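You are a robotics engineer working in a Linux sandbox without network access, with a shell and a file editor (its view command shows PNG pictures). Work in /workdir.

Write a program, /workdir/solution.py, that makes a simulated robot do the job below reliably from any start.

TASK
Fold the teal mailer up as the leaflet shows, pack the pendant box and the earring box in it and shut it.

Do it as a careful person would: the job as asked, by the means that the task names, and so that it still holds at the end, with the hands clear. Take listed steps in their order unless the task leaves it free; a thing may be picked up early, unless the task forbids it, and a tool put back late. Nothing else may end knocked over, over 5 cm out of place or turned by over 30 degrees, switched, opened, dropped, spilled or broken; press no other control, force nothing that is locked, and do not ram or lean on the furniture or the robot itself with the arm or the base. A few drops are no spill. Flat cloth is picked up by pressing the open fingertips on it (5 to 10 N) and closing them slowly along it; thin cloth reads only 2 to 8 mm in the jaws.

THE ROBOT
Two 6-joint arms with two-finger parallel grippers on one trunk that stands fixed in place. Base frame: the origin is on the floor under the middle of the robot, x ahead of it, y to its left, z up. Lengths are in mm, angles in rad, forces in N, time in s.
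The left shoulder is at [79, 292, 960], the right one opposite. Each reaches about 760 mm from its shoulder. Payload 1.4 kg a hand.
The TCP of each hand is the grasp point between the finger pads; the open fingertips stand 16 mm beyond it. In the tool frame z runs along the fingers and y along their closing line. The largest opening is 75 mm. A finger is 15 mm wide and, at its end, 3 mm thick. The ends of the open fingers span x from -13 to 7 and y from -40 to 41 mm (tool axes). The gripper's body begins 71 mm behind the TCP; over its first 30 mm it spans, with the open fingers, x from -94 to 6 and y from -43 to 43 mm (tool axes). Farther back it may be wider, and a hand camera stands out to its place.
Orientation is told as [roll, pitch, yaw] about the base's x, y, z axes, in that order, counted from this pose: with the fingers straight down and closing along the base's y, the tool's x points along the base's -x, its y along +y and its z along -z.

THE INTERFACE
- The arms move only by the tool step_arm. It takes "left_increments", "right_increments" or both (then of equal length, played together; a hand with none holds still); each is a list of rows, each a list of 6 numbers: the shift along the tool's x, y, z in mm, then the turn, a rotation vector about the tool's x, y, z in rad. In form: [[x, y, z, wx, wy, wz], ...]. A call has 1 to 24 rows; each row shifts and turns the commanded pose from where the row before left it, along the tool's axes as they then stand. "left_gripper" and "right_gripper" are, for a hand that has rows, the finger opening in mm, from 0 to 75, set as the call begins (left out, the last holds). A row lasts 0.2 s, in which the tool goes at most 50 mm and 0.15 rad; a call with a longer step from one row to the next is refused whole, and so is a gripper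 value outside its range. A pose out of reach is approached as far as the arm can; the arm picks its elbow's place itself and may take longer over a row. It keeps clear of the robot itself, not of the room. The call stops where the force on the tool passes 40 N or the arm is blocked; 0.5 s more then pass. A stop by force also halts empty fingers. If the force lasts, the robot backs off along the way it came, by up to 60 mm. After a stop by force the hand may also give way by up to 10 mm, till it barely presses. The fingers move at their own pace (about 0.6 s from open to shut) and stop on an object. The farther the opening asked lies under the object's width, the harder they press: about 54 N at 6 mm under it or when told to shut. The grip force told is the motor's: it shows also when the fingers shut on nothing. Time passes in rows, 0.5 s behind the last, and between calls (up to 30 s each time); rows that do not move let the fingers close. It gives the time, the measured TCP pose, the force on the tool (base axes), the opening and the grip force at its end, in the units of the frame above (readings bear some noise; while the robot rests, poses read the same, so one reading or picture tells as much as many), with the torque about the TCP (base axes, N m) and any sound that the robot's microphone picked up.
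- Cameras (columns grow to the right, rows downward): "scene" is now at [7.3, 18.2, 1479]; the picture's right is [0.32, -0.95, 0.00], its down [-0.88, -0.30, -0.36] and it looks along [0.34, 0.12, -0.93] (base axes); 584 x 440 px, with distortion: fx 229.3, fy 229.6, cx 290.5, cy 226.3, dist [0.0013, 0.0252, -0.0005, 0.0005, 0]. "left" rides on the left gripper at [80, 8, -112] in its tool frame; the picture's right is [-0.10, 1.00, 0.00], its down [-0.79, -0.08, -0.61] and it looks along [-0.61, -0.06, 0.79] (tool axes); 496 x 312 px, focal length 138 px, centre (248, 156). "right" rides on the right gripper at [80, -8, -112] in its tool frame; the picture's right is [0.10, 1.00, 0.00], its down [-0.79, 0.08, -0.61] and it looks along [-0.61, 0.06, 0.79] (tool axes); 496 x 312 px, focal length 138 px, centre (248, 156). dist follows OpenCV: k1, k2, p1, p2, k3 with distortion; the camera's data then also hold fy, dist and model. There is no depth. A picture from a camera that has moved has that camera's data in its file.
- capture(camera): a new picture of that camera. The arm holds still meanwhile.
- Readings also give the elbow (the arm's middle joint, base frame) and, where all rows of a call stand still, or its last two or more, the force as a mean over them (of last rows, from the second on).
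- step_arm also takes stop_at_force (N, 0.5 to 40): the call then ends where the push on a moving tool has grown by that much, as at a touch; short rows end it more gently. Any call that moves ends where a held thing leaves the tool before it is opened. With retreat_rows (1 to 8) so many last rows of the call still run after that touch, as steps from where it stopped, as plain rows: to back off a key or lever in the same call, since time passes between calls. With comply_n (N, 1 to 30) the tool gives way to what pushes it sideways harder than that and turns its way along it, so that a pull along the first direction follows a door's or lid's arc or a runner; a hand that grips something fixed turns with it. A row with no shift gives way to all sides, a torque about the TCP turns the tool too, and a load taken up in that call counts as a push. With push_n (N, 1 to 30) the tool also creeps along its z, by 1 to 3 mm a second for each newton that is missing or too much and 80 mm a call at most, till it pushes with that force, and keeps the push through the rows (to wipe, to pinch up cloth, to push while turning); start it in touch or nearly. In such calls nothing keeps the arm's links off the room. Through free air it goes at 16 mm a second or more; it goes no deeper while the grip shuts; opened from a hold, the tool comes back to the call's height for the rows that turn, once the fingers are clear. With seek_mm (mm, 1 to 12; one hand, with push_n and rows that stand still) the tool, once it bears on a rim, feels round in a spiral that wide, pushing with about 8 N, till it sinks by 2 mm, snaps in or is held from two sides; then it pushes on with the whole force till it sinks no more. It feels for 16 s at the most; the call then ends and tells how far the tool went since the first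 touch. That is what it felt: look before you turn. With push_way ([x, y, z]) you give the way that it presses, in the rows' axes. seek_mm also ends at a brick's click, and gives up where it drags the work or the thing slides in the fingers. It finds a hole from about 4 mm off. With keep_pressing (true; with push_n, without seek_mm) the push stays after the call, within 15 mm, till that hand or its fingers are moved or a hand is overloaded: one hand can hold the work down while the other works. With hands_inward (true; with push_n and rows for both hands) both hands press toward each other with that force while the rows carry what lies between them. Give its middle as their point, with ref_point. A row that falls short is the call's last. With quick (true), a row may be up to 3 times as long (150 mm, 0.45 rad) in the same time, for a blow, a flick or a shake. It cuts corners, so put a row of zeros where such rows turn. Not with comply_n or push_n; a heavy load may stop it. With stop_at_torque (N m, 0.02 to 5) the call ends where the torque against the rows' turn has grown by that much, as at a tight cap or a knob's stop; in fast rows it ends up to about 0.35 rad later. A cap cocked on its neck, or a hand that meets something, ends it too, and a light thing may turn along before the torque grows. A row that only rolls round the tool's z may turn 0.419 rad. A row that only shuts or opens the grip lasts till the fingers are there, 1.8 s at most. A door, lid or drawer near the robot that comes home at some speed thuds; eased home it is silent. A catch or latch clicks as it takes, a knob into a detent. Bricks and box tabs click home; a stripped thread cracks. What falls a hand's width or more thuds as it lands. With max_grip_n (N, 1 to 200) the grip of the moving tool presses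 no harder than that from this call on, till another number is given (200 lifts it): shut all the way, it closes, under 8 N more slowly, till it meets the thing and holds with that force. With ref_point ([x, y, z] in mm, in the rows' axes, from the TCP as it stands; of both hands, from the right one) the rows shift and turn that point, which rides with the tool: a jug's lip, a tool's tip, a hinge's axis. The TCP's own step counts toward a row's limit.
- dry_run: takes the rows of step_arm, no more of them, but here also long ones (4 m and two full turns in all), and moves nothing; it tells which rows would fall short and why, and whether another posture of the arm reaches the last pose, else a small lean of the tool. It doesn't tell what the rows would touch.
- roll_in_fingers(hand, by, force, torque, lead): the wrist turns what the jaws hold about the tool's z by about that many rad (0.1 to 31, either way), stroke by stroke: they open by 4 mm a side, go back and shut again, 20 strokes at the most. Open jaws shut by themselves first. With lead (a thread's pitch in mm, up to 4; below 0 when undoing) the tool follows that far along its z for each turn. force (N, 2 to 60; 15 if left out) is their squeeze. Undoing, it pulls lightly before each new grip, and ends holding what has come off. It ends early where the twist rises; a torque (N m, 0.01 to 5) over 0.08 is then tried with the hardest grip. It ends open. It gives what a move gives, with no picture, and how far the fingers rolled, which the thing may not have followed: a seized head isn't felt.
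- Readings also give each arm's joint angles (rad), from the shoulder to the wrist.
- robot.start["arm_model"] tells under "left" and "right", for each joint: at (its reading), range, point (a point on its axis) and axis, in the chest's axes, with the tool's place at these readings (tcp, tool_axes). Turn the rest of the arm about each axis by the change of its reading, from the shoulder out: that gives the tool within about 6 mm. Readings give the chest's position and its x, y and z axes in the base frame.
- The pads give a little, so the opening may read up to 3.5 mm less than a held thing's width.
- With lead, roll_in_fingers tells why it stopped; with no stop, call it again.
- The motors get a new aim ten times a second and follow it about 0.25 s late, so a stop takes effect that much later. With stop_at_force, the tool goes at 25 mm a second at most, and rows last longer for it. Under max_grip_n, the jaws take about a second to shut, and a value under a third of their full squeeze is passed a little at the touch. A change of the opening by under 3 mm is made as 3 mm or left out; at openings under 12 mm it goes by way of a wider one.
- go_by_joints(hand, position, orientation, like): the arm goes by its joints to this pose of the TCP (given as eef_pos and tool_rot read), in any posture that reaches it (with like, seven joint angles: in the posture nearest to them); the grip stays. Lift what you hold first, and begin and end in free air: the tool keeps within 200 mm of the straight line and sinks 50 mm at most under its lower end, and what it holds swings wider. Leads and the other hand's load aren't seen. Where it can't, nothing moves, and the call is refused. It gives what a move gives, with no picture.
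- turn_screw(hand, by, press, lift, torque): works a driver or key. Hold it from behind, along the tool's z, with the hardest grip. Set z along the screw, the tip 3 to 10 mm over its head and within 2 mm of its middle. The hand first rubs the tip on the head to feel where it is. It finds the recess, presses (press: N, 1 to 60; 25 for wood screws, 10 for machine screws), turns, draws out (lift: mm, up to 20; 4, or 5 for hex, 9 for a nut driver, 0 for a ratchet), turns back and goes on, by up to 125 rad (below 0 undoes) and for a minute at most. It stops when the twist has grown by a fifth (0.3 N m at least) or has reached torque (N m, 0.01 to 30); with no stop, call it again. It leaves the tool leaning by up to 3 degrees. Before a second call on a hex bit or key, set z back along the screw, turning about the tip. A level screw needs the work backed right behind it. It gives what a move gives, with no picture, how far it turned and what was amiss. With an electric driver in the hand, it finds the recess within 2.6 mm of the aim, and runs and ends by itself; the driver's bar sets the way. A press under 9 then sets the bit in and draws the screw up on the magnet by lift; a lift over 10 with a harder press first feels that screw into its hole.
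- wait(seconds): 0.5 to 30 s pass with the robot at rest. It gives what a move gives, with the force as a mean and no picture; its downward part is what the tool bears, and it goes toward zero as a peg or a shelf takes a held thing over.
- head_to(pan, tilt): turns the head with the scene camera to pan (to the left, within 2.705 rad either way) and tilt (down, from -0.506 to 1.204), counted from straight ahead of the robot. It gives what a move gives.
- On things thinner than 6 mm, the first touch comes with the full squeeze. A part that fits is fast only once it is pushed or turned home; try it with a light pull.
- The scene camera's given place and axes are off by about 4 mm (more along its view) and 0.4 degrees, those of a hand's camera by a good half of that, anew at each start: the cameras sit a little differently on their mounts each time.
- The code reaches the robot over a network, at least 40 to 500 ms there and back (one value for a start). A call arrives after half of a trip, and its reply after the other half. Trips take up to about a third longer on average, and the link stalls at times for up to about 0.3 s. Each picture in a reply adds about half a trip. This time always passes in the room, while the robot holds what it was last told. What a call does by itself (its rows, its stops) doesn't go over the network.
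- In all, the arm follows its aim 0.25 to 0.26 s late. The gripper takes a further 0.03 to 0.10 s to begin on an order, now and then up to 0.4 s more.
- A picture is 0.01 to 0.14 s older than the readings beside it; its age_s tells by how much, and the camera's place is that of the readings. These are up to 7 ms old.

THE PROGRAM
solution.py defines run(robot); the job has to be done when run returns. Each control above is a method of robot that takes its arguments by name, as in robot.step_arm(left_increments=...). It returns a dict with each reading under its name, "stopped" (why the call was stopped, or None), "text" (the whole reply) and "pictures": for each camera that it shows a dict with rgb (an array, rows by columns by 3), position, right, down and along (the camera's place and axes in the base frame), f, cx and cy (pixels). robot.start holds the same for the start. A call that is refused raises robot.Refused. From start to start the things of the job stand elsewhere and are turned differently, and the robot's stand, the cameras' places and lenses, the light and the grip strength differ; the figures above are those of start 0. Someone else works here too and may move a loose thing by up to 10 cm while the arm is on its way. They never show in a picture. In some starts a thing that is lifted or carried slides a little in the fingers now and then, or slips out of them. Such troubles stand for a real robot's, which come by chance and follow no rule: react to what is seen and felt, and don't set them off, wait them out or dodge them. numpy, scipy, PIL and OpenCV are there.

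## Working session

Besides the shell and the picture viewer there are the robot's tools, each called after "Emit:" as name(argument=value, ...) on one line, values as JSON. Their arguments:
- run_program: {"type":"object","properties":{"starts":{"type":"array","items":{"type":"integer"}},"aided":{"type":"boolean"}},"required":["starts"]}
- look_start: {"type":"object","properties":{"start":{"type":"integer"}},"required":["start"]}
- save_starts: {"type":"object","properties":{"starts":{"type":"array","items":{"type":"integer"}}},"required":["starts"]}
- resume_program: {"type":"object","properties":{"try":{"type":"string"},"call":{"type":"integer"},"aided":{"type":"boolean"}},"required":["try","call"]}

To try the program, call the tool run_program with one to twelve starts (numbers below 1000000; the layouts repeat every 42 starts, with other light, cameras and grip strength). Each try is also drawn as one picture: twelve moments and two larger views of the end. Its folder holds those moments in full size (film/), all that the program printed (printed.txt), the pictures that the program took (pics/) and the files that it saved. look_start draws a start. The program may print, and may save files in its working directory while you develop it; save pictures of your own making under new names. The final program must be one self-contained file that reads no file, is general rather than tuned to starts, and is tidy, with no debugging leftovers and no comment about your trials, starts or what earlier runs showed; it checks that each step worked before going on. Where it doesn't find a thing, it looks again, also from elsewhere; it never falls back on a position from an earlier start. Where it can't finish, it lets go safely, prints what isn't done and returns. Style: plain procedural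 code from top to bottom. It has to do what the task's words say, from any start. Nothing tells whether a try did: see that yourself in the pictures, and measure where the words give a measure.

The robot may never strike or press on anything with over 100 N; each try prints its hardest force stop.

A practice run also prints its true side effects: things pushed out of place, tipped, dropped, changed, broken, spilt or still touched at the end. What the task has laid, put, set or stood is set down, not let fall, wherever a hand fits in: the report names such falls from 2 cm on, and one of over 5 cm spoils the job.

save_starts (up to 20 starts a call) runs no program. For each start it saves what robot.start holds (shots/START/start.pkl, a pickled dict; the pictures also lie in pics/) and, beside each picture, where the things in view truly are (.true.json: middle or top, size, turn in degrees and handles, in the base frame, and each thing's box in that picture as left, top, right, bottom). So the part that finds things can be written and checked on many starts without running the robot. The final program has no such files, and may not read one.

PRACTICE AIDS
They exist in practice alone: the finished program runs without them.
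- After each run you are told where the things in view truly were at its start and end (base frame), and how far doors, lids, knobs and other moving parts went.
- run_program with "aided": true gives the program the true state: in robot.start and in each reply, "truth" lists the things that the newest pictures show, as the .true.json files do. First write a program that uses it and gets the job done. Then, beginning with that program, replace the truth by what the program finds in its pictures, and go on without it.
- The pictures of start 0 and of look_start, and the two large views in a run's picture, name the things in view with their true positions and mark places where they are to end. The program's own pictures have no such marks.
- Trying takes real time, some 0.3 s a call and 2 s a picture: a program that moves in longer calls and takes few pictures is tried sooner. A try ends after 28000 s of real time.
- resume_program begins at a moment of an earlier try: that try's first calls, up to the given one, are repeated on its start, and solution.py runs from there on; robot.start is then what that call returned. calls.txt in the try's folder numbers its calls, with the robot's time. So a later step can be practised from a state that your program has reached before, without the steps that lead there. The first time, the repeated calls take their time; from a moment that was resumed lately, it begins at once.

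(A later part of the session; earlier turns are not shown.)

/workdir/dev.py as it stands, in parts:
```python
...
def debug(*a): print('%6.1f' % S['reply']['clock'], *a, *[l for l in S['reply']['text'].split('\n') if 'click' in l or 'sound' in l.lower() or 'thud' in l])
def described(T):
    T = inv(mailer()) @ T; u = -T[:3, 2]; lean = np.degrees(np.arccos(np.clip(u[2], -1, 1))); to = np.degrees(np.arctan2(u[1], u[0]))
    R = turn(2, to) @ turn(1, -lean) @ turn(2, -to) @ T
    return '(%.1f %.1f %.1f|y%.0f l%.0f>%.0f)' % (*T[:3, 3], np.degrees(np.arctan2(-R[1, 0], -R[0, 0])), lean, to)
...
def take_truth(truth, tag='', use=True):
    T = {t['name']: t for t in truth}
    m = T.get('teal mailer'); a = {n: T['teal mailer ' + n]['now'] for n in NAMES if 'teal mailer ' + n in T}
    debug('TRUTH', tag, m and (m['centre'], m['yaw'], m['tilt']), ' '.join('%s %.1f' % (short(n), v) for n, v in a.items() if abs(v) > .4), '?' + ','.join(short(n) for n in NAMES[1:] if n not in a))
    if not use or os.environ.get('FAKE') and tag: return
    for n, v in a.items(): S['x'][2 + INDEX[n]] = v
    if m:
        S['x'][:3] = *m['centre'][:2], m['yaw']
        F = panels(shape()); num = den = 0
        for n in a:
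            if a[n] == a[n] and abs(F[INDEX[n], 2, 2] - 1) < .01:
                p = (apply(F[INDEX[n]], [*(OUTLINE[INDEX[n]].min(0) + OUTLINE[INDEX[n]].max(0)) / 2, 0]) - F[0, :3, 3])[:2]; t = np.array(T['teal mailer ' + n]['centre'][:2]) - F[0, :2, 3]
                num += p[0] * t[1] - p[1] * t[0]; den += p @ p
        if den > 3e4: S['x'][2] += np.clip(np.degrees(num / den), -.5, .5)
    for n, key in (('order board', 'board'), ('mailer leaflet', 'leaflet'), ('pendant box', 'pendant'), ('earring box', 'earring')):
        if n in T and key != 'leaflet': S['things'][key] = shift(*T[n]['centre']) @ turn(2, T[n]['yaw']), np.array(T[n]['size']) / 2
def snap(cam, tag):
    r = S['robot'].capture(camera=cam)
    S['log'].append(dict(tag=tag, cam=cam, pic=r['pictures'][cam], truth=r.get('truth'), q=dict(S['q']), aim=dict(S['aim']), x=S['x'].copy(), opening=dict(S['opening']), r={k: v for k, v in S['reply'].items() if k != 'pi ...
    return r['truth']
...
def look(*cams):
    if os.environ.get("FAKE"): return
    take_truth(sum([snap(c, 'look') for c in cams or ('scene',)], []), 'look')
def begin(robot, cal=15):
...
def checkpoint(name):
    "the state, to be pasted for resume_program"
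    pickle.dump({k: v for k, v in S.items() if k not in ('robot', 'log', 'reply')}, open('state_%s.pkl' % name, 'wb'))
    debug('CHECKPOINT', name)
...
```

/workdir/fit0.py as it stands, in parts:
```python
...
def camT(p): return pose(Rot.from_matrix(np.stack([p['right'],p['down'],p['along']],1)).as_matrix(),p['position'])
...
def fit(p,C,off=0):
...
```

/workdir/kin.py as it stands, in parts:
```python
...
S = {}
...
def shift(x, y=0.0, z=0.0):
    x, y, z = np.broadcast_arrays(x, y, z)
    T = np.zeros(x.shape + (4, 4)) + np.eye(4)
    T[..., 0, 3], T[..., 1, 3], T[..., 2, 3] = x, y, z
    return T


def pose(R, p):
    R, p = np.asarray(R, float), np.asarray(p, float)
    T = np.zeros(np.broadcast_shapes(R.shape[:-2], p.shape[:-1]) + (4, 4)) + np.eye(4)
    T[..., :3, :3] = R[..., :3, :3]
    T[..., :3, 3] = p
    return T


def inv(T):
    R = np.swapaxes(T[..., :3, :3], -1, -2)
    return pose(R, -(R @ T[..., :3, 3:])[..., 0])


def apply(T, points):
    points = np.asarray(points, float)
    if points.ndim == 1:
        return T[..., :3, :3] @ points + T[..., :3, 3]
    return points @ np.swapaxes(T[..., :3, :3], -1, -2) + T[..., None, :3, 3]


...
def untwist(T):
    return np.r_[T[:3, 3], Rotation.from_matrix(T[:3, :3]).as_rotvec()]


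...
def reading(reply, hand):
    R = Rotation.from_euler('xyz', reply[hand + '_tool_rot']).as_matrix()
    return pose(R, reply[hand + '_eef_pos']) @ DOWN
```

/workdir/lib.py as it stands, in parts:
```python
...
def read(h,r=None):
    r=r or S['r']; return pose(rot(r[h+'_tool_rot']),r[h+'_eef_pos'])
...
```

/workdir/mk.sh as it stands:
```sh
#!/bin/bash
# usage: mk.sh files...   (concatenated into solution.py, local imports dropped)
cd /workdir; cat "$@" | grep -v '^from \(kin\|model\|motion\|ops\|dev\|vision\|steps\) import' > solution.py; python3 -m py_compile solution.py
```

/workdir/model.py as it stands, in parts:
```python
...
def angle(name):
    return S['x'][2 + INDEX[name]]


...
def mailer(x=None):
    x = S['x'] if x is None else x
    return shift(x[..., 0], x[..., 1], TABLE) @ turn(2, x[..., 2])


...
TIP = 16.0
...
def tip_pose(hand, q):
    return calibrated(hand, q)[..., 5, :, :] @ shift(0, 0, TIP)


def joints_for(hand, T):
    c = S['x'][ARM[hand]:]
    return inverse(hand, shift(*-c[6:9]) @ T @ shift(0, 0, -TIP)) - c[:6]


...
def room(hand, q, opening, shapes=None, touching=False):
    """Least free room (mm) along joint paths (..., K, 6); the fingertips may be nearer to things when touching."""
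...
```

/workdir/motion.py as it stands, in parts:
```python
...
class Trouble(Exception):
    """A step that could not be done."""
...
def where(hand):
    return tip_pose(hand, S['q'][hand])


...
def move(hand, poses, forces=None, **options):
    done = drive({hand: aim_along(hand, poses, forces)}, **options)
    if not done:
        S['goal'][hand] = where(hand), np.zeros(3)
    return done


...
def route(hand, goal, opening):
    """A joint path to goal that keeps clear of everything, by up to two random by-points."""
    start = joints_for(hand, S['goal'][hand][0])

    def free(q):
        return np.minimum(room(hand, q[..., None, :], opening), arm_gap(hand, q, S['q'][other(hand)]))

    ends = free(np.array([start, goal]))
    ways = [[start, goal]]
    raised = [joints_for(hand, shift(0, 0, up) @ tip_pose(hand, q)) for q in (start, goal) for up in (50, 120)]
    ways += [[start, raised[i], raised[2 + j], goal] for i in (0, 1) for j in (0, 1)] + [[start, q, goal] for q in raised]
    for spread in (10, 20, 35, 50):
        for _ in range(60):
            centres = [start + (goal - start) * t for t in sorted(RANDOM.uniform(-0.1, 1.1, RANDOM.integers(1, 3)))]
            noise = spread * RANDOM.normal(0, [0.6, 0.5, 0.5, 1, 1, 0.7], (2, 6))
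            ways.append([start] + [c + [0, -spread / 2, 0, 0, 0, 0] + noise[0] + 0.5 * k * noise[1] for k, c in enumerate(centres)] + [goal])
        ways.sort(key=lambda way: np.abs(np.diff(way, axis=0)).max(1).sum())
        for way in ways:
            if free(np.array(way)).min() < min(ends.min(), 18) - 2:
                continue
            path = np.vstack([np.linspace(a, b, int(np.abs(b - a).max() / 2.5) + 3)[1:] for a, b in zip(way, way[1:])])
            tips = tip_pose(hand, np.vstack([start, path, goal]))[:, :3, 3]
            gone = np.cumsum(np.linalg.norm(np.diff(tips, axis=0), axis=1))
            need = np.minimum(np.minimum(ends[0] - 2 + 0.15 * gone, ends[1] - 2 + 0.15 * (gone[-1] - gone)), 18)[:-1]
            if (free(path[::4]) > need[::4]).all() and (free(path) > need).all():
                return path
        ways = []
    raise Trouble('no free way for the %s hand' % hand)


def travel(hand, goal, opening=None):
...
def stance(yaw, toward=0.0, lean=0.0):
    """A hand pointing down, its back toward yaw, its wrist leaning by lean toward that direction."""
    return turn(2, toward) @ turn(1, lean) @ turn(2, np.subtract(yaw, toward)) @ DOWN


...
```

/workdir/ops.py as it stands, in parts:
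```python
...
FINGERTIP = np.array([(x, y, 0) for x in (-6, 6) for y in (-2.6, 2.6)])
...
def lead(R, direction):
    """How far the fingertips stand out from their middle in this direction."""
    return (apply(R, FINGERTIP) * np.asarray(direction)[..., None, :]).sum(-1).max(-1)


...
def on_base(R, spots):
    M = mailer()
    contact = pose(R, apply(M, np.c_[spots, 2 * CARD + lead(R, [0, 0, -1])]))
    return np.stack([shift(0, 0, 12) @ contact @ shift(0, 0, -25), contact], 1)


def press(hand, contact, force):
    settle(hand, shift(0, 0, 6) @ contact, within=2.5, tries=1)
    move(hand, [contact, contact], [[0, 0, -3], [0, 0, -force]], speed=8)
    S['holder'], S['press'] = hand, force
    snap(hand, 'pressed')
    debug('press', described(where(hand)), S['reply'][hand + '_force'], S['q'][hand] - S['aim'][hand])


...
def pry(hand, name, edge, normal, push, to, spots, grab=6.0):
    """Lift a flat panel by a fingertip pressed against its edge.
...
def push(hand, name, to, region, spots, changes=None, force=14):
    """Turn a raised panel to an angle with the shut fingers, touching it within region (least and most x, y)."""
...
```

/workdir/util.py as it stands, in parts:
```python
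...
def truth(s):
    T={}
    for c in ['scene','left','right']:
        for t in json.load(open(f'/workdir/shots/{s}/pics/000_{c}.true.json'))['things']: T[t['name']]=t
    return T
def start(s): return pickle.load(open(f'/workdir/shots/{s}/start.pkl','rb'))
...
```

```bash
cd /workdir; cat > x1.py <<'E'
from dev import *
def job(robot):
    begin(robot)
    pry('right', 'front wall', (30, -114), -90, 90, 75, ((-70, -10), (70, 42)))
    look()
    if angle('front wall') < 25: return
    for to in (90, 105, 112):
        push('right', 'front wall', to, ((35, 20), (52, 75)), ((-80, 0), (80, 42)))
        look()
    checkpoint('a')
    pry('left', 'back wall', (-104, 112), 90, -60, 75, ((-30, -25), (80, 10)))
    look()
    if angle('back wall') < 25: return
    for to in (100, 112):
        push('left', 'back wall', to, ((35, 40), (55, 85)), ((60, -40), (150, 20)))
        look()
    checkpoint('b')
E
./mk.sh kin.py model.py motion.py ops.py dev.py x1.py; python3 fake.py 15 | grep 'team\|calls\|Err\|Trou'
```

```text
   0.0 team right marks 13.1 14.1 gap 26 [24.3 15.6] (30.0 -119.6 25.4|y5 l4>-125) (30.0 -72.2 61.9|y5 l3>-133) (24.3 15.6 5.8|y44 l32>165)
  20.2 team right marks 13.6 14.7 gap 30 [-75.6  20.1] (44.0 -112.7 53.9|y-156 l31>-83) (42.0 -56.4 51.1|y-156 l31>-83) (-75.6 20.1 4.6|y71 l14>-145)
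  38.2 team right marks 17.0 18.7 gap 64 stay (52.9 -103.9 60.6|y-180 l49>-67) (43.9 -42.0 49.7|y-180 l49>-67) (-75.6 20.1 4.6|y71 l14>-145)
  44.2 team right marks 17.3 18.7 gap 79 stay (80.4 -92.0 72.5|y-167 l43>-68) (72.6 -35.3 51.0|y-167 l43>-68) (-75.6 20.1 4.6|y71 l14>-145)
  49.4 team left marks 13.9 10.3 gap 71 [ 72.  -12.6] (-104.0 117.2 25.2|y-1 l2>167) (-104.0 70.1 61.8|y-2 l51>-93) (72.0 -12.6 5.0|y75 l39>-21)
  72.6 team left marks -8.2 14.7 gap 193 [146.9 -26.8] (-111.1 98.0 41.9|y108 l66>-180) (-83.8 50.0 53.1|y108 l66>-180) (146.9 -26.8 4.3|y28 l14>-30)
  89.9 team left marks 9.6 18.7 gap 188 stay (-107.5 85.6 56.6|y118 l58>163) (-83.2 40.9 45.1|y111 l55>172) (146.9 -26.8 4.3|y28 l14>-30)
calls 57 cpu 13
```

Emit:
run_program(starts=[15], aided=true)

```text
start 15: the program ran to its end; ended at 25 s after 24 calls; force stops 0; side effects: parcel is still touched; picture: runs/019_start15/film.png
truly, at the start (base frame, mm): teal mailer middle [446.0, 45.0, 741.0], turned -75.0 degrees; pendant box middle [646.0, -106.0, 762.0], turned -159.0 degrees; teal mailer inside top [450.0, 46.0, 743.0], turned -75.0 degrees; earring box middle [674.0, -192.0, 761.0], turned -159.0 degrees; teal mailer left inner wall middle [398.0, 233.0, 741.0], turned to -0.0 degrees (shut 90.0, open 0.0); mailer leaflet middle [601.0, 436.0, 873.0], turned -47.0 degrees; teal mailer left wall top middle [406.0, 200.0, 741.0], turned to -0.0 degrees (shut 90.0, open 0.0); teal mailer left outer wall middle [415.0, 166.0, 741.0], turned to -0.0 degrees (shut 90.0, open 0.0); teal mailer left front ear middle [339.0, 133.0, 741.0], turned to -0.0 degrees (shut 90.0, open 0.0); teal mailer left back ear middle [497.0, 175.0, 741.0], turned to 0.0 degrees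 (shut 90.0, open 0.0)
truly, at the end (base frame, mm): teal mailer middle [446.0, 45.0, 741.0], turned -75.0 degrees; pendant box middle [646.0, -106.0, 762.0], turned -159.0 degrees; teal mailer inside top [450.0, 46.0, 743.0], turned -75.0 degrees; earring box middle [674.0, -192.0, 761.0], turned -159.0 degrees; teal mailer back wall middle [527.0, 66.0, 741.0], turned to 0.0 degrees (shut 90.0, open 0.0); teal mailer front wall middle [366.0, 24.0, 742.0], turned to 0.1 degrees (shut 90.0, open 0.0); teal mailer right outer wall middle [478.0, -76.0, 741.0], turned to 0.0 degrees (shut 90.0, open 0.0); teal mailer right back ear middle [554.0, -43.0, 741.0], turned to 0.0 degrees (shut 90.0, open 0.0); teal mailer right front ear middle [396.0, -84.0, 742.0], turned to 0.0 degrees (shut 90.0, open 0.0); teal mailer left outer wall middle [415.0, 166.0, 741.0], turned to 0.0 degrees (shut 90.0, open 0.0); teal mailer left back ear middle [497.0, 175.0, 742.0], turned to 0.0 degrees (shut 90.0, open 0.0); teal mailer lid middle [606.0, 87.0, 742.0], turned to -0.0 degrees (shut 90.0, open 0.0); teal mailer right wall top middle [487.0, -110.0, 742.0], turned to -0.0 degrees (shut 90.0, open 0.0); teal mailer left front ear middle [339.0, 133.0, 742.0], turned to 0.0 degrees (shut 90.0, open 0.0); teal mailer left wall top middle [406.0, 200.0, 742.0], turned to -0.0 degrees (shut 90.0, open 0.0); teal mailer right lid wing middle [632.0, -15.0, 741.0], turned to 0.0 degrees (shut 90.0, open 0.0)
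truly, parts that move: teal mailer left inner wall turns from 90 (shut) to 0 (open) degrees: -0 at the start, -0 to -0 on the way, -0 at the end; teal mailer left wall top turns from 90 (shut) to 0 (open) degrees: -0 at the start, -0 to -0 on the way, -0 at the end; teal mailer left outer wall turns from 90 (shut) to 0 (open) degrees: -0 at the start, -0 to -0 on the way, 0 at the end; teal mailer left front ear turns from 90 (shut) to 0 (open) degrees: -0 at the start, -0 to -0 on the way, 0 at the end; teal mailer left back ear turns from 90 (shut) to 0 (open) degrees: 0 at the start, 0 to 0 on the way, 0 at the end; teal mailer back wall turns from 90 (shut) to 0 (open) degrees: -0 at the start, -0 to -0 on the way, 0 at the end; teal mailer front wall turns from 90 (shut) to 0 (open) degrees: 0 at the start, 0 to 0.1 on the way, 0.1 at the end; teal mailer right outer wall turns from 90 (shut) to 0 (open) degrees: -0 at the start, -0 to -0 on the way, 0 at the end
```

```bash
cd /workdir; cat $(ls -d runs/* | tail -1)/out.txt
```

```text
   0.0 TRUTH  ([446.0, 45.0, 741.0], -75.0, 0)  ?fw,bw,l,tf,llw,rfe,rbe,row,rwt,riw,rlw
   0.0 team right marks 13.1 14.1 gap 26 [24.3 15.6] (30.0 -119.6 25.4|y5 l4>-125) (30.0 -72.2 61.9|y5 l3>-133) (24.3 15.6 5.8|y44 l32>165)
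   8.6 press (17.1 17.9 0.7|y44 l30>166) [0.6, -0.1, 21.2] [ 0.1 -1.5 -0.4  0.5  9.1 -2.2]
  16.5 level 0.0959041450927316 (32.9 -122.1 0.5|y5 l3>-136) [1.8, 0.3, 11.3]
  18.8 edge (32.4 -112.3 1.9|y5 l5>-123) [-6.8, -4.5, 9.3]
  20.1 arc 18.75 (22.7 -81.1 23.9|y3 l10>-97) (30.0 -114.2 20.7|y5 l4>-127)
  20.1 TRUTH peek ([446.0, 45.0, 741.0], -75.0, 0)  ?tf,liw,llw,riw
  21.1 arc 37.5 (23.4 -68.8 41.3|y2 l11>-97) (30.0 -105.1 38.9|y5 l3>-129)
  21.1 TRUTH peek ([446.0, 45.0, 741.0], -75.0, 0)  ?tf,liw,llw,riw
  22.2 arc 56.25 (27.1 -60.4 56.8|y2 l10>-102) (30.0 -90.5 53.1|y5 l3>-131)
  22.2 TRUTH peek ([446.0, 45.0, 741.0], -75.0, 0)  ?tf,liw,llw,riw
  23.4 arc 75.0 (31.7 -52.0 62.5|y3 l8>-113) (30.0 -72.2 62.0|y5 l3>-133)
  23.4 TRUTH peek ([446.0, 45.0, 741.0], -75.0, 0)  ?tf,liw,llw,riw
  24.5 TRUTH look ([446.0, 45.0, 741.0], -75.0, 0)  ?tf,liw,llw,riw
```

```bash
cd /workdir; cat > tmp/tp.py <<'E'
import sys,pickle; sys.path.insert(0,'/workdir')
from dev import *
import fit0
L=pickle.load(open(sys.argv[1]+'/log.pkl','rb'))
for e in L:
    h=e['cam']
    if h=='scene': continue
    S['x']=e['x'].copy();M=mailer();p=e['pic']
    K=inv(reading(e['r'],h))@fit0.camT(p)
    T=tip_pose(h,e['q'][h]);C0=inv(M)@T@shift(0,0,-TIP)@K
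    C,n,res=fit0.fit(p,C0)
    T1=M@C@inv(K)@shift(0,0,TIP)
    print(e['tag'],h,n,round(res,2),'model',described(T),'seen',described(T1),'d',(inv(M)@T1)[:3,3]-(inv(M)@T)[:3,3],np.degrees(untwist(inv(T)@T1)[3:]),'dq',(joints_for(h,T1)-e['q'][h]),'sag',e['q'][h]-e['aim'][h])
E
d=$(ls -d runs/* | tail -1); python3 tmp/tp.py $d; python3 tmp/tp.py runs/018_start15; ls $d/pics | grep png | tr '\n' ' '; python3 - <<'E'
import cv2,glob,numpy as np
f=sorted(glob.glob('/workdir/runs/019_start15/pics/*right.png'))[1:4]
cv2.imwrite('/workdir/tmp/a.png',np.hstack([cv2.resize(cv2.imread(x)[100:190,210:300],None,fx=5,fy=5,interpolation=cv2.INTER_CUBIC) for x in f]))
E
```

```text
pressed left 156 0.1 model (17.1 17.9 0.7|y44 l30>166) seen (17.8 16.3 5.0|y44 l31>166) d [ 0.7 -1.6  4.2] [ 0.8 -0.6  0.2] dq [ 0.1 -1.1  1.4 -0.9  0.9  0.1] sag [ 0.1 -1.5 -0.4  0.5  9.1 -2.2]
landed right 91 0.19 model (32.9 -122.1 0.5|y5 l3>-136) seen (34.3 -118.5 3.1|y5 l3>-117) d [1.4 3.6 2.6] [-0.6  0.9 -0. ] dq [-0.8 -0.5  0.4 -0.8 -0.7 -0.9] sag [ 0.1 -0.6  0.1 -1.1 -1.1  0.2]
edge right 85 0.16 model (32.4 -112.3 1.9|y5 l5>-123) seen (32.3 -112.8 2.5|y5 l5>-114) d [-0.1 -0.5  0.6] [-0.   0.9 -0.1] dq [-0.4 -0.4  0.7 -0.7 -0.8 -0.5] sag [ 0.2 -0.3  0.6  8.  -2.8 -1.7]
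peek right 128 0.19 model (22.7 -81.1 23.9|y3 l10>-97) seen (22.3 -79.9 24.0|y3 l10>-98) d [-0.4  1.2  0.2] [-0.1 -0.2  0. ] dq [ 0.1  0.2 -0.3  0.2  0.2  0.1] sag [ 0.1  0.3  0.1  0.8 -0.7 -0.4]
peek right 154 0.2 model (23.4 -68.8 41.3|y2 l11>-97) seen (22.6 -66.5 41.2|y2 l11>-98) d [-0.8  2.3 -0.1] [-0.3 -0.2  0.1] dq [ 0.1  0.3 -0.4 -0.1  0.4  0.2] sag [ 0.1  0.1  0.6 -1.2 -0.2  0.4]
peek right 122 0.17 model (27.1 -60.4 56.8|y2 l10>-102) seen (26.9 -57.5 57.6|y2 l10>-102) d [-0.2  2.8  0.8] [-0.6 -0.3  0.2] dq [ 0.1  0.1 -0.3 -0.2  0.5  0.2] sag [ 0.  -0.6  0.7 -1.3 -0.   0.6]
peek right 112 0.19 model (31.7 -52.0 62.5|y3 l8>-113) seen (30.5 -48.9 62.7|y3 l9>-113) d [-1.2  3.1  0.2] [-0.9 -0.4  0.3] dq [ 0.3  0.1 -0.1 -0.6  0.8  0.6] sag [ 0.1 -0.5  0.5 -1.2  0.5  0.5]
peek left 112 0.16 model (-14.0 -59.3 53.0|y-2 l8>175) seen (-15.7 -60.2 53.3|y-2 l8>175) d [-1.7 -0.9  0.3] [-0.1 -0.3  0.2] dq [ 0.1 -0.7  1.2 -0.7  0.1  0.3] sag [0. 0. 0. 0. 0. 0.]
000_left.png 000_right.png 000_scene.png 006_left.png 014_right.png 017_right.png 019_right.png 021_right.png 023_right.png 025_right.png 028_scene.png 
```

View /workdir/tmp/a.png

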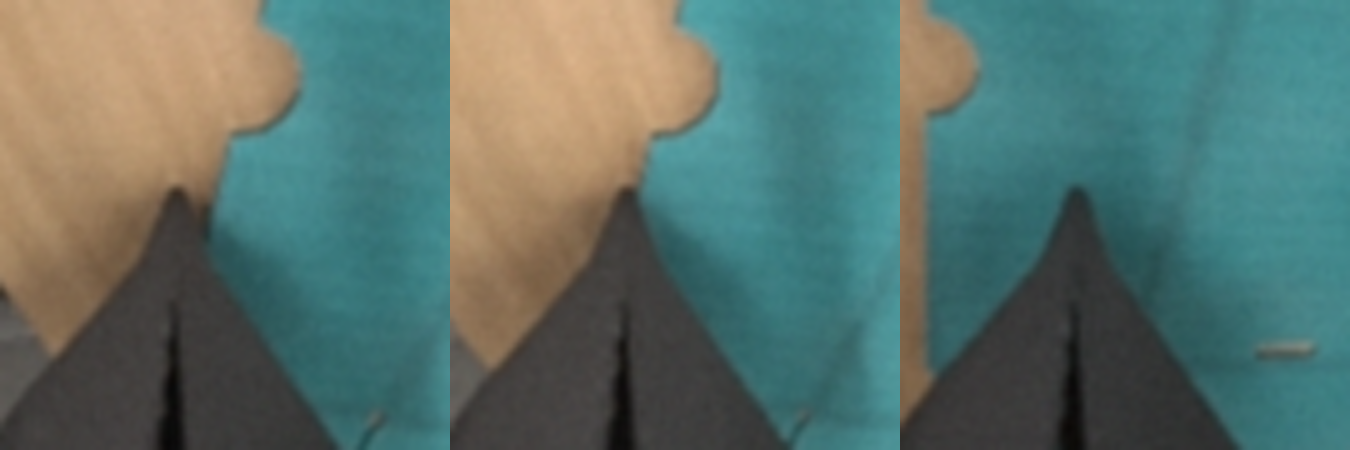

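```bash
cd /workdir; python3 - <<'E'
import util
T=util.truth(9)
for n in T:
    if 'front wall' in n or n=='teal mailer' or 'inside' in n or 'right' in n: print(T[n])
E
cat > x2.py <<'E'
from dev import *
def job(robot):
    begin(robot)
    M = mailer(); h = 'right'
    hold = on_base((M @ stance(60, 170, 35))[None], np.array([[-10., 35]]))[0]
    travel('left', hold[0], 0); press('left', hold[1], 24)
    def trial(tag, R, w, bias, pre, off=2.6, gap=4, slow=1.5):
        R = pose(M @ R, np.zeros(3)); out = -M[:3, 1]
        tips = np.array([(x, y, 0) for x in (-6, 6) for y in ((-2.6, 2.6) if w == 0 else (w / 2, w / 2 + 2.6))])
        if w and R[:3, 1] @ out < 0: tips[:, 1] *= -1
        P = apply(R, tips)
        at = lambda y, z: pose(R, apply(M, [30, y, z]) + (P @ -out).max() * out + [0, 0, -P[:, 2].min()])
        if np.abs(inv(S['goal'][h][0]) @ at(0, 0) - np.eye(4))[:3, :3].max() > .01 or w != S['opening'][h]:
            move(h, shift(0, 0, 30) @ where(h)); travel(h, at(-114 - gap, 25), w)
        else: move(h, at(-114 - gap, 20))
        move(h, at(-114 - gap, 5), speed=15)
        move(h, [at(-114 - gap, 0)] * 2, [[0, 0, 0], [0, 0, -4]], speed=5)
        y = lambda: ((inv(M) @ where(h))[:3, 3] - (inv(M) @ at(-114, 0))[:3, 3])[1:]
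        a = y(); z = a[1]; o = [a, S['reply'][h + '_force'][2]]
        move(h, at(-114 - gap, z + bias), speed=5); o += [y(), S['reply'][h + '_force'][2]]
        move(h, at(-114, z + bias), -out * pre, speed=6); o += [y(), S['reply'][h + '_force'][2]]
        move(h, at(-114, z + bias + 4), -out * pre, speed=slow); o += [y()]
        move(h, at(-113, z + bias + 12), -out * pre, speed=3); o += [y()]
        t = {x['name']: x for x in snap(h, tag)}
        debug(tag, 'bias', bias, 'pre', pre, *o, '->', t.get('teal mailer front wall', {}).get('now'), t.get('teal mailer', {}).get('centre'))
        move(h, at(-125, z + 16), speed=15)
    for tag, R, w in (('outer', stance(0), 0), ('outer out15', stance(0, -90, 15), 0), ('outer in15', stance(0, 90, 12), 0), ('flat', stance(-90), 0), ('back', stance(90, -90, 15), 0), ('pad15', stance(0, -90, 15), 40), ('pad40', stance(0, -90, 40), 40)):
        for bias, pre in ((0, 6), (-1, 9), (1, 4)):
            try: trial(tag, R, w, bias, pre)
            except Trouble as e: print(tag, e); break
E
./mk.sh kin.py model.py motion.py ops.py dev.py x2.py; python3 fake.py 15 | cut -c1-60 | tail -22
```

```text
{'name': 'teal mailer', 'centre': [311.0, 123.0, 741.0], 'size': [186.0, 103.0, 3.0], 'yaw': -55.0, 'tilt': 0, 'foot_top_z': [740.0, 743.0], 'box': [340, 0, 471, 117]}
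{'name': 'teal mailer inside', 'top': [314.0, 125.0, 743.0], 'size': [142.0, 76.0], 'yaw': -55.0}
{'name': 'teal mailer right inner wall', 'centre': [423.0, -35.0, 741.0], 'handles': [[437.0, -55.0, 741.0]], 'moves': 'turns', 'axis': [-0.82, -0.58, 0.0], 'pivot': [405.0, -10.0, 741.0], 'now': -0.0, 'shut_open': [90.0, 0.0], 'box': [281, 97, 319, 140]}
{'name': 'teal mailer right front ear', 'centre': [309.0, -16.0, 741.0], 'handles': [[322.0, -28.0, 741.0]], 'moves': 'turns', 'axis': [-0.82, -0.58, 0.0], 'pivot': [295.0, 1.0, 741.0], 'now': -0.0, 'shut_open': [90.0, 0.0], 'box': [311, 43, 342, 87]}
{'name': 'teal mailer right wall top', 'centre': [403.0, -8.0, 741.0], 'moves': 'turns', 'axis': [-0.82, -0.58, 0.0], 'pivot': [401.0, -5.0, 741.0], 'now': -0.0, 'shut_open': [90.0, 0.0], 'box': [307, 96, 321, 130]}
{'name': 'teal mailer right outer wall', 'centre': [383.0, 21.0, 741.0], 'moves': 'turns', 'axis': [-0.82, -0.58, 0.0], 'pivot': [365.0, 47.0, 741.0], 'now': -0.0, 'shut_open': [90.0, 0.0], 'box': [308, 76, 349, 130]}
{'name': 'teal mailer front wall', 'centre': [244.0, 75.0, 741.0], 'moves': 'turns', 'axis': [-0.58, 0.82, 0.0], 'pivot': [269.0, 93.0, 741.0], 'now': 0.0, 'shut_open': [90.0, 0.0], 'box': [334, 0, 469, 75]}
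{'name': 'teal mailer right back ear', 'centre': [443.0, 78.0, 741.0], 'handles': [[449.0, 62.0, 741.0]], 'moves': 'turns', 'axis': [-0.82, -0.58, 0.0], 'pivot': [431.0, 98.0, 741.0], 'now': 0.0, 'shut_open': [90.0, 0.0], 'box': [330, 118, 354, 139]}
  22.6 outer bias 0 pre 6 [-4.  0.] 0 [-4. -0.] 0 [-0.  0.] 
  33.8 outer bias -1 pre 9 [-4.  0.] 0 [-4. -1.] 0 [ 0. -1.]
  44.0 outer bias 1 pre 4 [-4.  0.] 0 [-4.  1.] 0 [0. 1.] 0 
  56.1 outer out15 bias 0 pre 6 [-4.  0.] 0 [-4.8 -0.2] 0 [-
  67.5 outer out15 bias -1 pre 9 [-4.  0.] 0 [-4.8 -1.2] 0 [
  78.1 outer out15 bias 1 pre 4 [-4.  0.] 0 [-4.8  0.8] 0 [0
  89.6 outer in15 bias 0 pre 6 [-4.  0.] 0 [-4.  0.] 0 [-0. 
 100.4 outer in15 bias -1 pre 9 [-4.  0.] 0 [-4. -1.] 0 [ 0.
 110.4 outer in15 bias 1 pre 4 [-4.  0.] 0 [-4.  1.] 0 [0. 1
 129.6 flat bias 0 pre 6 [-4.  0.] 0 [-9.2  0. ] 0 [0. 0.] 0
 140.4 flat bias -1 pre 9 [-4.  0.] 0 [-9.2 -1. ] 0 [-0. -1.
 150.6 flat bias 1 pre 4 [-4.  0.] 0 [-9.2  1. ] 0 [-0.  1.]
 165.7 back bias 0 pre 6 [-4. -0.] 0 [-4. -0.] 0 [-0. -0.] 0
 176.7 back bias -1 pre 9 [-4. -0.] 0 [-4. -1.] 0 [-0. -1.] 
 186.9 back bias 1 pre 4 [-4. -0.] 0 [-4.  1.] 0 [-0.  1.] 0
 201.0 pad15 bias 0 pre 6 [-4. -0.] 0 [-4. -0.] 0 [ 0. -0.] 
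 212.4 pad15 bias -1 pre 9 [-4. -0.] 0 [-4. -1.] 0 [ 0. -1.]
 223.0 pad15 bias 1 pre 4 [-4. -0.] 0 [-4.  1.] 0 [-0.  1.] 
 236.1 pad40 bias 0 pre 6 [-4. -0.] 0 [-4.2 -0.2] 0 [-0.  0.
 247.5 pad40 bias -1 pre 9 [-4. -0.] 0 [-4.2 -1.2] 0 [ 0. -1
 258.5 pad40 bias 1 pre 4 [-4. -0.] 0 [-4.2  0.8] 0 [-0.  1.
calls 180 cpu 1
```

```bash
cd /workdir; sed -i "s/ ('flat', stance(-90), 0),//" x2.py; ./mk.sh kin.py model.py motion.py ops.py dev.py x2.py
```

```text
(no output)
```

Emit:
run_program(starts=[15], aided=true)

```text
start 15: the program ran to its end; ended at 5 s after 1 calls; force stops 1, the hardest at 50 N; side effects: none; picture: runs/020_start15/film.png
truly, at the start (base frame, mm): teal mailer middle [446.0, 45.0, 741.0], turned -75.0 degrees; pendant box middle [646.0, -106.0, 762.0], turned -159.0 degrees; teal mailer inside top [450.0, 46.0, 743.0], turned -75.0 degrees; earring box middle [674.0, -192.0, 761.0], turned -159.0 degrees; teal mailer left inner wall middle [398.0, 233.0, 741.0], turned to -0.0 degrees (shut 90.0, open 0.0); mailer leaflet middle [601.0, 436.0, 873.0], turned -47.0 degrees; teal mailer left wall top middle [406.0, 200.0, 741.0], turned to -0.0 degrees (shut 90.0, open 0.0); teal mailer left outer wall middle [415.0, 166.0, 741.0], turned to -0.0 degrees (shut 90.0, open 0.0); teal mailer left front ear middle [339.0, 133.0, 741.0], turned to -0.0 degrees (shut 90.0, open 0.0); teal mailer left back ear middle [497.0, 175.0, 741.0], turned to 0.0 degrees (shut 90.0, open 0.0)
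truly, at the end (base frame, mm): teal mailer middle [446.0, 45.0, 741.0], turned -75.0 degrees; pendant box middle [646.0, -106.0, 762.0], turned -159.0 degrees; teal mailer inside top [450.0, 46.0, 743.0], turned -75.0 degrees; earring box middle [674.0, -192.0, 761.0], turned -159.0 degrees; teal mailer left lid wing middle [579.0, 188.0, 741.0], turned to 0.0 degrees (shut 90.0, open 0.0); teal mailer left back ear middle [497.0, 175.0, 741.0], turned to 0.0 degrees (shut 90.0, open 0.0); teal mailer lid middle [606.0, 87.0, 741.0], turned to -0.0 degrees (shut 90.0, open 0.0); teal mailer left wall top middle [406.0, 200.0, 741.0], turned to -0.0 degrees (shut 90.0, open 0.0); teal mailer left inner wall middle [398.0, 233.0, 741.0], turned to -0.0 degrees (shut 90.0, open 0.0); teal mailer tuck flap middle [681.0, 106.0, 741.0], turned to -0.0 degrees (shut 90.0, open 0.0); mailer leaflet middle [606.0, 438.0, 873.0], turned -47.0 degrees; teal mailer left outer wall middle [415.0, 166.0, 741.0], turned to -0.0 degrees (shut 90.0, open 0.0); teal mailer back wall middle [527.0, 66.0, 741.0], turned to -0.0 degrees (shut 90.0, open 0.0); teal mailer left front ear middle [339.0, 133.0, 741.0], turned to -0.0 degrees (shut 90.0, open 0.0); teal mailer right lid wing middle [632.0, -15.0, 741.0], turned to 0.0 degrees (shut 90.0, open 0.0); teal mailer right back ear middle [554.0, -43.0, 741.0], turned to 0.0 degrees (shut 90.0, open 0.0)
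truly, parts that move: teal mailer left inner wall turns from 90 (shut) to 0 (open) degrees: -0 at the start, -0 to -0 on the way, -0 at the end; teal mailer left wall top turns from 90 (shut) to 0 (open) degrees: -0 at the start, -0 to -0 on the way, -0 at the end; teal mailer left outer wall turns from 90 (shut) to 0 (open) degrees: -0 at the start, -0 to -0 on the way, -0 at the end; teal mailer left front ear turns from 90 (shut) to 0 (open) degrees: -0 at the start, -0 to -0 on the way, -0 at the end; teal mailer left back ear turns from 90 (shut) to 0 (open) degrees: 0 at the start, 0 to 0 on the way, 0 at the end; teal mailer left lid wing turns from 90 (shut) to 0 (open) degrees: 0 at the start, 0 to 0 on the way, 0 at the end; teal mailer lid turns from 90 (shut) to 0 (open) degrees: -0 at the start, -0 to -0 on the way, -0 at the end; teal mailer tuck flap turns from 90 (shut) to 0 (open) degrees: -0 at the start, -0 to -0 on the way, -0 at the end
```

```bash
cd /workdir; cat $(ls -d runs/* | tail -1)/out.txt
```

```text
   0.0 TRUTH  ([446.0, 45.0, 741.0], -75.0, 0)  ?fw,bw,l,tf,llw,rfe,rbe,row,rwt,riw,rlw
stopped: stopped in row 16 (left hand): the force on the tool passed its limit at 50 N (the readings are from after the stop); the commanded pose is now the measured one []
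Traceback (most recent call last):
  File "solution.py", line 688, in run
    try: job(robot)
         ~~~^^^^^^^
  File "solution.py", line 696, in job
    travel('left', hold[0], 0); press('left', hold[1], 24)
    ~~~~~~^^^^^^^^^^^^^^^^^^^^
  File "solution.py", line 421, in travel
    raise Trouble('the %s hand was stopped on its way' % hand)
<run_path>.Trouble: the left hand was stopped on its way
```

```bash
cd /workdir; sed -i "s/if n in T and key != 'leaflet':/if n in T:/" dev.py; ./mk.sh kin.py model.py motion.py ops.py dev.py x2.py; python3 fake.py 15 | cut -c1-60 | tail -2
```

```text
 216.9 pad40 bias 1 pre 4 [-4. -0.] 0 [-4.2  0.8] 0 [-0.  1.
calls 154 cpu 1
```

Emit:
run_program(starts=[15], aided=true)

```text
start 15: the program ran to its end; ended at 5 s after 1 calls; force stops 1, the hardest at 50 N; side effects: none; picture: runs/021_start15/film.png
truly, at the start (base frame, mm): teal mailer middle [446.0, 45.0, 741.0], turned -75.0 degrees; pendant box middle [646.0, -106.0, 762.0], turned -159.0 degrees; teal mailer inside top [450.0, 46.0, 743.0], turned -75.0 degrees; earring box middle [674.0, -192.0, 761.0], turned -159.0 degrees; teal mailer left inner wall middle [398.0, 233.0, 741.0], turned to -0.0 degrees (shut 90.0, open 0.0); mailer leaflet middle [601.0, 436.0, 873.0], turned -47.0 degrees; teal mailer left wall top middle [406.0, 200.0, 741.0], turned to -0.0 degrees (shut 90.0, open 0.0); teal mailer left outer wall middle [415.0, 166.0, 741.0], turned to -0.0 degrees (shut 90.0, open 0.0); teal mailer left front ear middle [339.0, 133.0, 741.0], turned to -0.0 degrees (shut 90.0, open 0.0); teal mailer left back ear middle [497.0, 175.0, 741.0], turned to 0.0 degrees (shut 90.0, open 0.0)
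truly, at the end (base frame, mm): teal mailer middle [446.0, 45.0, 741.0], turned -75.0 degrees; pendant box middle [646.0, -106.0, 762.0], turned -159.0 degrees; teal mailer inside top [450.0, 46.0, 743.0], turned -75.0 degrees; earring box middle [674.0, -192.0, 761.0], turned -159.0 degrees; teal mailer left lid wing middle [579.0, 188.0, 741.0], turned to 0.0 degrees (shut 90.0, open 0.0); teal mailer left back ear middle [497.0, 175.0, 741.0], turned to 0.0 degrees (shut 90.0, open 0.0); teal mailer lid middle [606.0, 87.0, 741.0], turned to -0.0 degrees (shut 90.0, open 0.0); teal mailer left wall top middle [406.0, 200.0, 741.0], turned to -0.0 degrees (shut 90.0, open 0.0); teal mailer left inner wall middle [398.0, 233.0, 741.0], turned to -0.0 degrees (shut 90.0, open 0.0); teal mailer tuck flap middle [681.0, 106.0, 741.0], turned to -0.0 degrees (shut 90.0, open 0.0); mailer leaflet middle [606.0, 438.0, 873.0], turned -47.0 degrees; teal mailer left outer wall middle [415.0, 166.0, 741.0], turned to -0.0 degrees (shut 90.0, open 0.0); teal mailer back wall middle [527.0, 66.0, 741.0], turned to -0.0 degrees (shut 90.0, open 0.0); teal mailer left front ear middle [339.0, 133.0, 741.0], turned to -0.0 degrees (shut 90.0, open 0.0); teal mailer right lid wing middle [632.0, -15.0, 741.0], turned to 0.0 degrees (shut 90.0, open 0.0); teal mailer right back ear middle [554.0, -43.0, 741.0], turned to 0.0 degrees (shut 90.0, open 0.0)
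truly, parts that move: teal mailer left inner wall turns from 90 (shut) to 0 (open) degrees: -0 at the start, -0 to -0 on the way, -0 at the end; teal mailer left wall top turns from 90 (shut) to 0 (open) degrees: -0 at the start, -0 to -0 on the way, -0 at the end; teal mailer left outer wall turns from 90 (shut) to 0 (open) degrees: -0 at the start, -0 to -0 on the way, -0 at the end; teal mailer left front ear turns from 90 (shut) to 0 (open) degrees: -0 at the start, -0 to -0 on the way, -0 at the end; teal mailer left back ear turns from 90 (shut) to 0 (open) degrees: 0 at the start, 0 to 0 on the way, 0 at the end; teal mailer left lid wing turns from 90 (shut) to 0 (open) degrees: 0 at the start, 0 to 0 on the way, 0 at the end; teal mailer lid turns from 90 (shut) to 0 (open) degrees: -0 at the start, -0 to -0 on the way, -0 at the end; teal mailer tuck flap turns from 90 (shut) to 0 (open) degrees: -0 at the start, -0 to -0 on the way, -0 at the end
```

```bash
cd /workdir; cat $(ls -d runs/* | tail -1)/out.txt
```

```text
   0.0 TRUTH  ([446.0, 45.0, 741.0], -75.0, 0)  ?fw,bw,l,tf,llw,rfe,rbe,row,rwt,riw,rlw
stopped: stopped in row 16 (left hand): the force on the tool passed its limit at 50 N (the readings are from after the stop); the commanded pose is now the measured one []
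Traceback (most recent call last):
  File "solution.py", line 688, in run
    try: job(robot)
         ~~~^^^^^^^
  File "solution.py", line 696, in job
    travel('left', hold[0], 0); press('left', hold[1], 24)
    ~~~~~~^^^^^^^^^^^^^^^^^^^^
  File "solution.py", line 421, in travel
    raise Trouble('the %s hand was stopped on its way' % hand)
<run_path>.Trouble: the left hand was stopped on its way
```

```bash
cd /workdir; python3 - <<'E'
import util
print(util.truth(15)['mailer leaflet']); print(util.start(15)['left_eef_pos'],util.start(15)['left_tool_rot'])
E
cat > x0.py <<'E'
from dev import *
def job(robot):
    begin(robot)
    M = mailer(); print(S['things'].keys())
    hold = on_base((M @ stance(60, 170, 35))[None], np.array([[-10., 35]]))[0]
    p=route('left',joints_for('left',hold[0]),0)
    for q in p[::3]: print(q,tip_pose('left',q)[:3,3],room('left',q[None],0))
E
./mk.sh kin.py model.py motion.py ops.py dev.py x0.py; python3 fake.py 15; python3 mont.py 2 1 1 runs/021_start15/film/11*.png runs/021_start15/film/06*.png
```

```text
{'name': 'mailer leaflet', 'centre': [601.0, 436.0, 873.0], 'size': [420.0, 193.0, 265.0], 'yaw': -47.0, 'tilt': 0, 'foot_top_z': [740.0, 1005.0], 'box': [393, 155, 496, 281]}
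[269.2, 447.5, 994.5] [0.007, 0.002, 0.007]
   0.0 TRUTH  ([446.0, 45.0, 741.0], -75.0, 0)  ?fw,bw,l,tf,llw,rfe,rbe,row,rwt,riw,rlw
dict_keys(['leaflet', 'pendant', 'earring'])
[30.3  5.6 94.5 79.  -1.  28.7] [274.5 462.9 982.2] 22.408816099064808
[30.9  9.  88.3 79.9 -2.6 26.1] [290.4 480.2 993. ] 20.33359707905479
[31.5 12.3 82.  80.7 -4.3 23.4] [ 305.3  497.3 1003.1] 18.25837805904481
[29.  19.4 74.6 80.7 -2.4 22. ] [344.9 495.5 994.2] 18.340763345220807
[26.5 26.5 67.3 80.6 -0.5 20.6] [383.7 489.9 981.6] 6.83365214665092
[24.  33.6 60.  80.6  1.4 19.2] [420.8 480.4 965.8] -12.628397752222073
[21.5 40.7 52.7 80.6  3.3 17.8] [455.5 467.3 946.9] -31.446466257012133
[19.  47.8 45.3 80.5  5.2 16.4] [487.3 450.5 925.2] -45.27001323143767
[16.5 54.9 38.  80.5  7.1 15. ] [515.4 430.4 901. ] -57.74368819204664
[14.  62.  30.7 80.5  9.  13.6] [539.3 407.4 874.9] -70.308869432959
[11.5 69.1 23.4 80.4 10.9 12.2] [558.5 381.7 847.1] -84.43244085679454
[ 9.  76.2 16.  80.4 12.8 10.8] [572.7 354.  818.1] -96.46014573694913
[ 6.5 83.2  8.7 80.4 14.7  9.4] [581.4 324.9 788.5] -98.50809541277613
[ 4.  90.3  1.4 80.3 16.6  8. ] [584.6 294.8 758.7] -94.44981325329047
[ 1.5 97.4 -5.9 80.3 18.5  6.6] [582.  264.4 729.2] -76.45423991695998
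[ -1.  104.5 -13.3  80.3  20.4   5.2] [573.8 234.4 700.5] -54.854486784600795
[ -3.5 111.6 -20.6  80.2  22.2   3.8] [560.  205.3 673.1] -68.56452737992343
[ -6.  118.7 -27.9  80.2  24.1   2.4] [540.9 177.8 647.4] -94.28242270699683
[ -8.5 125.8 -35.2  80.2  26.    1. ] [517.  152.4 624. ] -117.79312449624636
[-11.  132.9 -42.6  80.1  27.9  -0.4] [488.5 129.6 603.1] -138.68074441978558
[-13.5 140.  -49.9  80.1  29.8  -1.8] [456.1 109.8 585.3] -156.56619520389984
[-16.  147.1 -57.2  80.1  31.7  -3.2] [420.3  93.3 570.7] -171.11306151973406
calls 0 cpu 0
```

View /workdir/tmp/a.png

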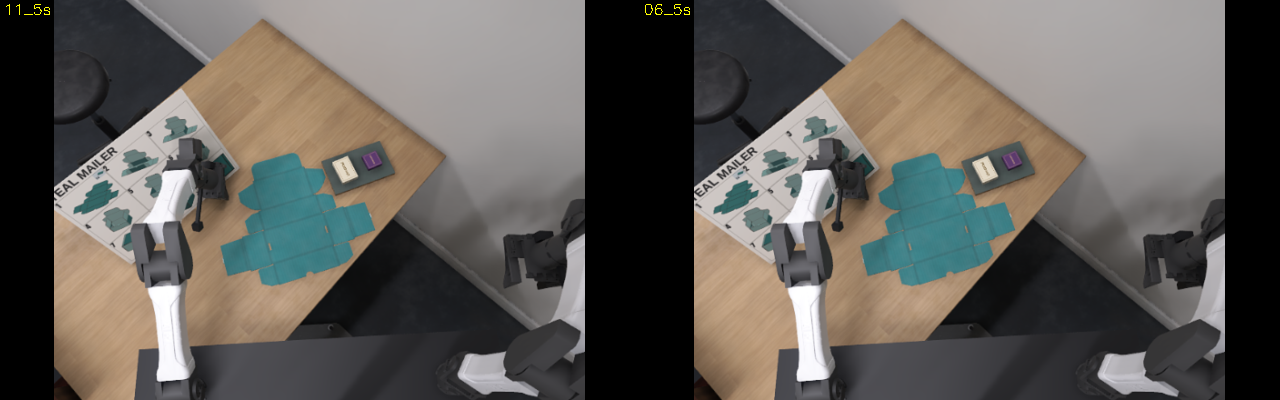

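```bash
cd /workdir; python3 - <<'E'
s=open('motion.py').read()
s=s.replace("    ways = [[start, goal]]\n","    if ends[1] < -8:\n        raise Trouble('no room for the %s hand at its goal' % hand)\n    ways = [[start, goal]]\n")
open('motion.py','w').write(s)
s=open('ops.py').read()
s=s.replace("(apply(R, FINGERTIP) *","(FINGERTIP @ np.swapaxes(R[..., :3, :3], -1, -2) *")
open('ops.py','w').write(s)
E
./mk.sh kin.py model.py motion.py ops.py dev.py x2.py; python3 fake.py 15 | cut -c1-100 | tail -21 | awk 'NR%3==0'
```

```text
  19.3 outer bias 0 pre 6 [-4.  0.] 0 [-4. -0.] 0 [-0.  0.] 0 [0. 4.] [ 1. 12.] -> None [446.0, 45.0
  52.8 outer out15 bias 0 pre 6 [-4.  0.] 0 [-4.8 -0.2] 0 [-0.  0.] 0 [-0.  4.] [ 1. 12.] -> None [4
  86.3 outer in15 bias 0 pre 6 [-4.  0.] 0 [-4.  0.] 0 [-0.  0.] 0 [0. 4.] [ 1. 12.] -> None [446.0,
 120.6 back bias 0 pre 6 [-4. -0.] 0 [-4. -0.] 0 [-0. -0.] 0 [0. 4.] [ 1. 12.] -> None [446.0, 45.0,
 156.1 pad15 bias 0 pre 6 [-4. -0.] 0 [-4. -0.] 0 [ 0. -0.] 0 [0. 4.] [ 1. 12.] -> None [446.0, 45.0
 191.2 pad40 bias 0 pre 6 [-4. -0.] 0 [-4.2 -0.2] 0 [-0.  0.] 0 [0. 4.] [ 1. 12.] -> None [446.0, 45
calls 153 cpu 1
```

Emit:
run_program(starts=[15], aided=true)

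```text
start 15: the program ran to its end; ended at 205 s after 173 calls; force stops 3, the hardest at 43 N; side effects: parcel is still touched; picture: runs/022_start15/film.png
truly, at the start (base frame, mm): teal mailer middle [446.0, 45.0, 741.0], turned -75.0 degrees; pendant box middle [646.0, -106.0, 762.0], turned -159.0 degrees; teal mailer inside top [450.0, 46.0, 743.0], turned -75.0 degrees; earring box middle [674.0, -192.0, 761.0], turned -159.0 degrees; teal mailer left inner wall middle [398.0, 233.0, 741.0], turned to -0.0 degrees (shut 90.0, open 0.0); mailer leaflet middle [601.0, 436.0, 873.0], turned -47.0 degrees; teal mailer left wall top middle [406.0, 200.0, 741.0], turned to -0.0 degrees (shut 90.0, open 0.0); teal mailer left outer wall middle [415.0, 166.0, 741.0], turned to -0.0 degrees (shut 90.0, open 0.0); teal mailer left front ear middle [339.0, 133.0, 741.0], turned to -0.0 degrees (shut 90.0, open 0.0); teal mailer left back ear middle [497.0, 175.0, 741.0], turned to 0.0 degrees (shut 90.0, open 0.0)
truly, at the end (base frame, mm): teal mailer middle [454.0, 47.0, 741.0], turned -73.0 degrees; pendant box middle [646.0, -106.0, 762.0], turned -159.0 degrees; teal mailer inside top [457.0, 48.0, 743.0], turned -73.0 degrees; earring box middle [674.0, -192.0, 761.0], turned -159.0 degrees; teal mailer back wall middle [533.0, 71.0, 742.0], turned to 0.1 degrees (shut 90.0, open 0.0); teal mailer front wall middle [374.0, 24.0, 741.0], turned to -0.0 degrees (shut 90.0, open 0.0); teal mailer left back ear middle [500.0, 178.0, 742.0], turned to 0.0 degrees (shut 90.0, open 0.0); teal mailer right front ear middle [408.0, -84.0, 742.0], turned to 0.2 degrees (shut 90.0, open 0.0); teal mailer left outer wall middle [418.0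, 167.0, 742.0], turned to 0.7 degrees (shut 90.0, open 0.0); teal mailer lid middle [611.0, 94.0, 742.0], turned to -0.2 degrees (shut 90.0, open 0.0); teal mailer left wall top middle [408.0, 201.0, 742.0], turned to -0.0 degrees (shut 90.0, open 0.0); teal mailer right back ear middle [564.0, -37.0, 742.0], turned to 0.3 degrees (shut 90.0, open 0.0); teal mailer left front ear middle [343.0, 132.0, 742.0], turned to 0.0 degrees (shut 90.0, open 0.0); teal mailer right outer wall middle [489.0, -72.0, 742.0], turned to 0.3 degrees (shut 90.0, open 0.0); teal mailer left lid wing middle [581.0, 195.0, 742.0], turned to -0.0 degrees (shut 90.0, open 0.0); teal mailer left inner wall middle [398.0, 233.0, 743.0], turned to -0.0 degrees (shut 90.0, open 0.0)
truly, parts that move: teal mailer left inner wall turns from 90 (shut) to 0 (open) degrees: -0 at the start, -0 to -0 on the way, -0 at the end; teal mailer left wall top turns from 90 (shut) to 0 (open) degrees: -0 at the start, -0 to -0 on the way, -0 at the end; teal mailer left outer wall turns from 90 (shut) to 0 (open) degrees: -0 at the start, -0 to 0.8 on the way, 0.7 at the end; teal mailer left front ear turns from 90 (shut) to 0 (open) degrees: -0 at the start, -0 to -0 on the way, 0 at the end; teal mailer left back ear turns from 90 (shut) to 0 (open) degrees: 0 at the start, 0 to 0 on the way, 0 at the end; teal mailer back wall turns from 90 (shut) to 0 (open) degrees: -0 at the start, -0 to 0.2 on the way, 0.1 at the end; teal mailer front wall turns from 90 (shut) to 0 (open) degrees: 0 at the start, 0 to 4.4 on the way, -0 at the end; teal mailer lid turns from 90 (shut) to 0 (open) degrees: -0 at the start, -0.2 to -0 on the way, -0.2 at the end
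```

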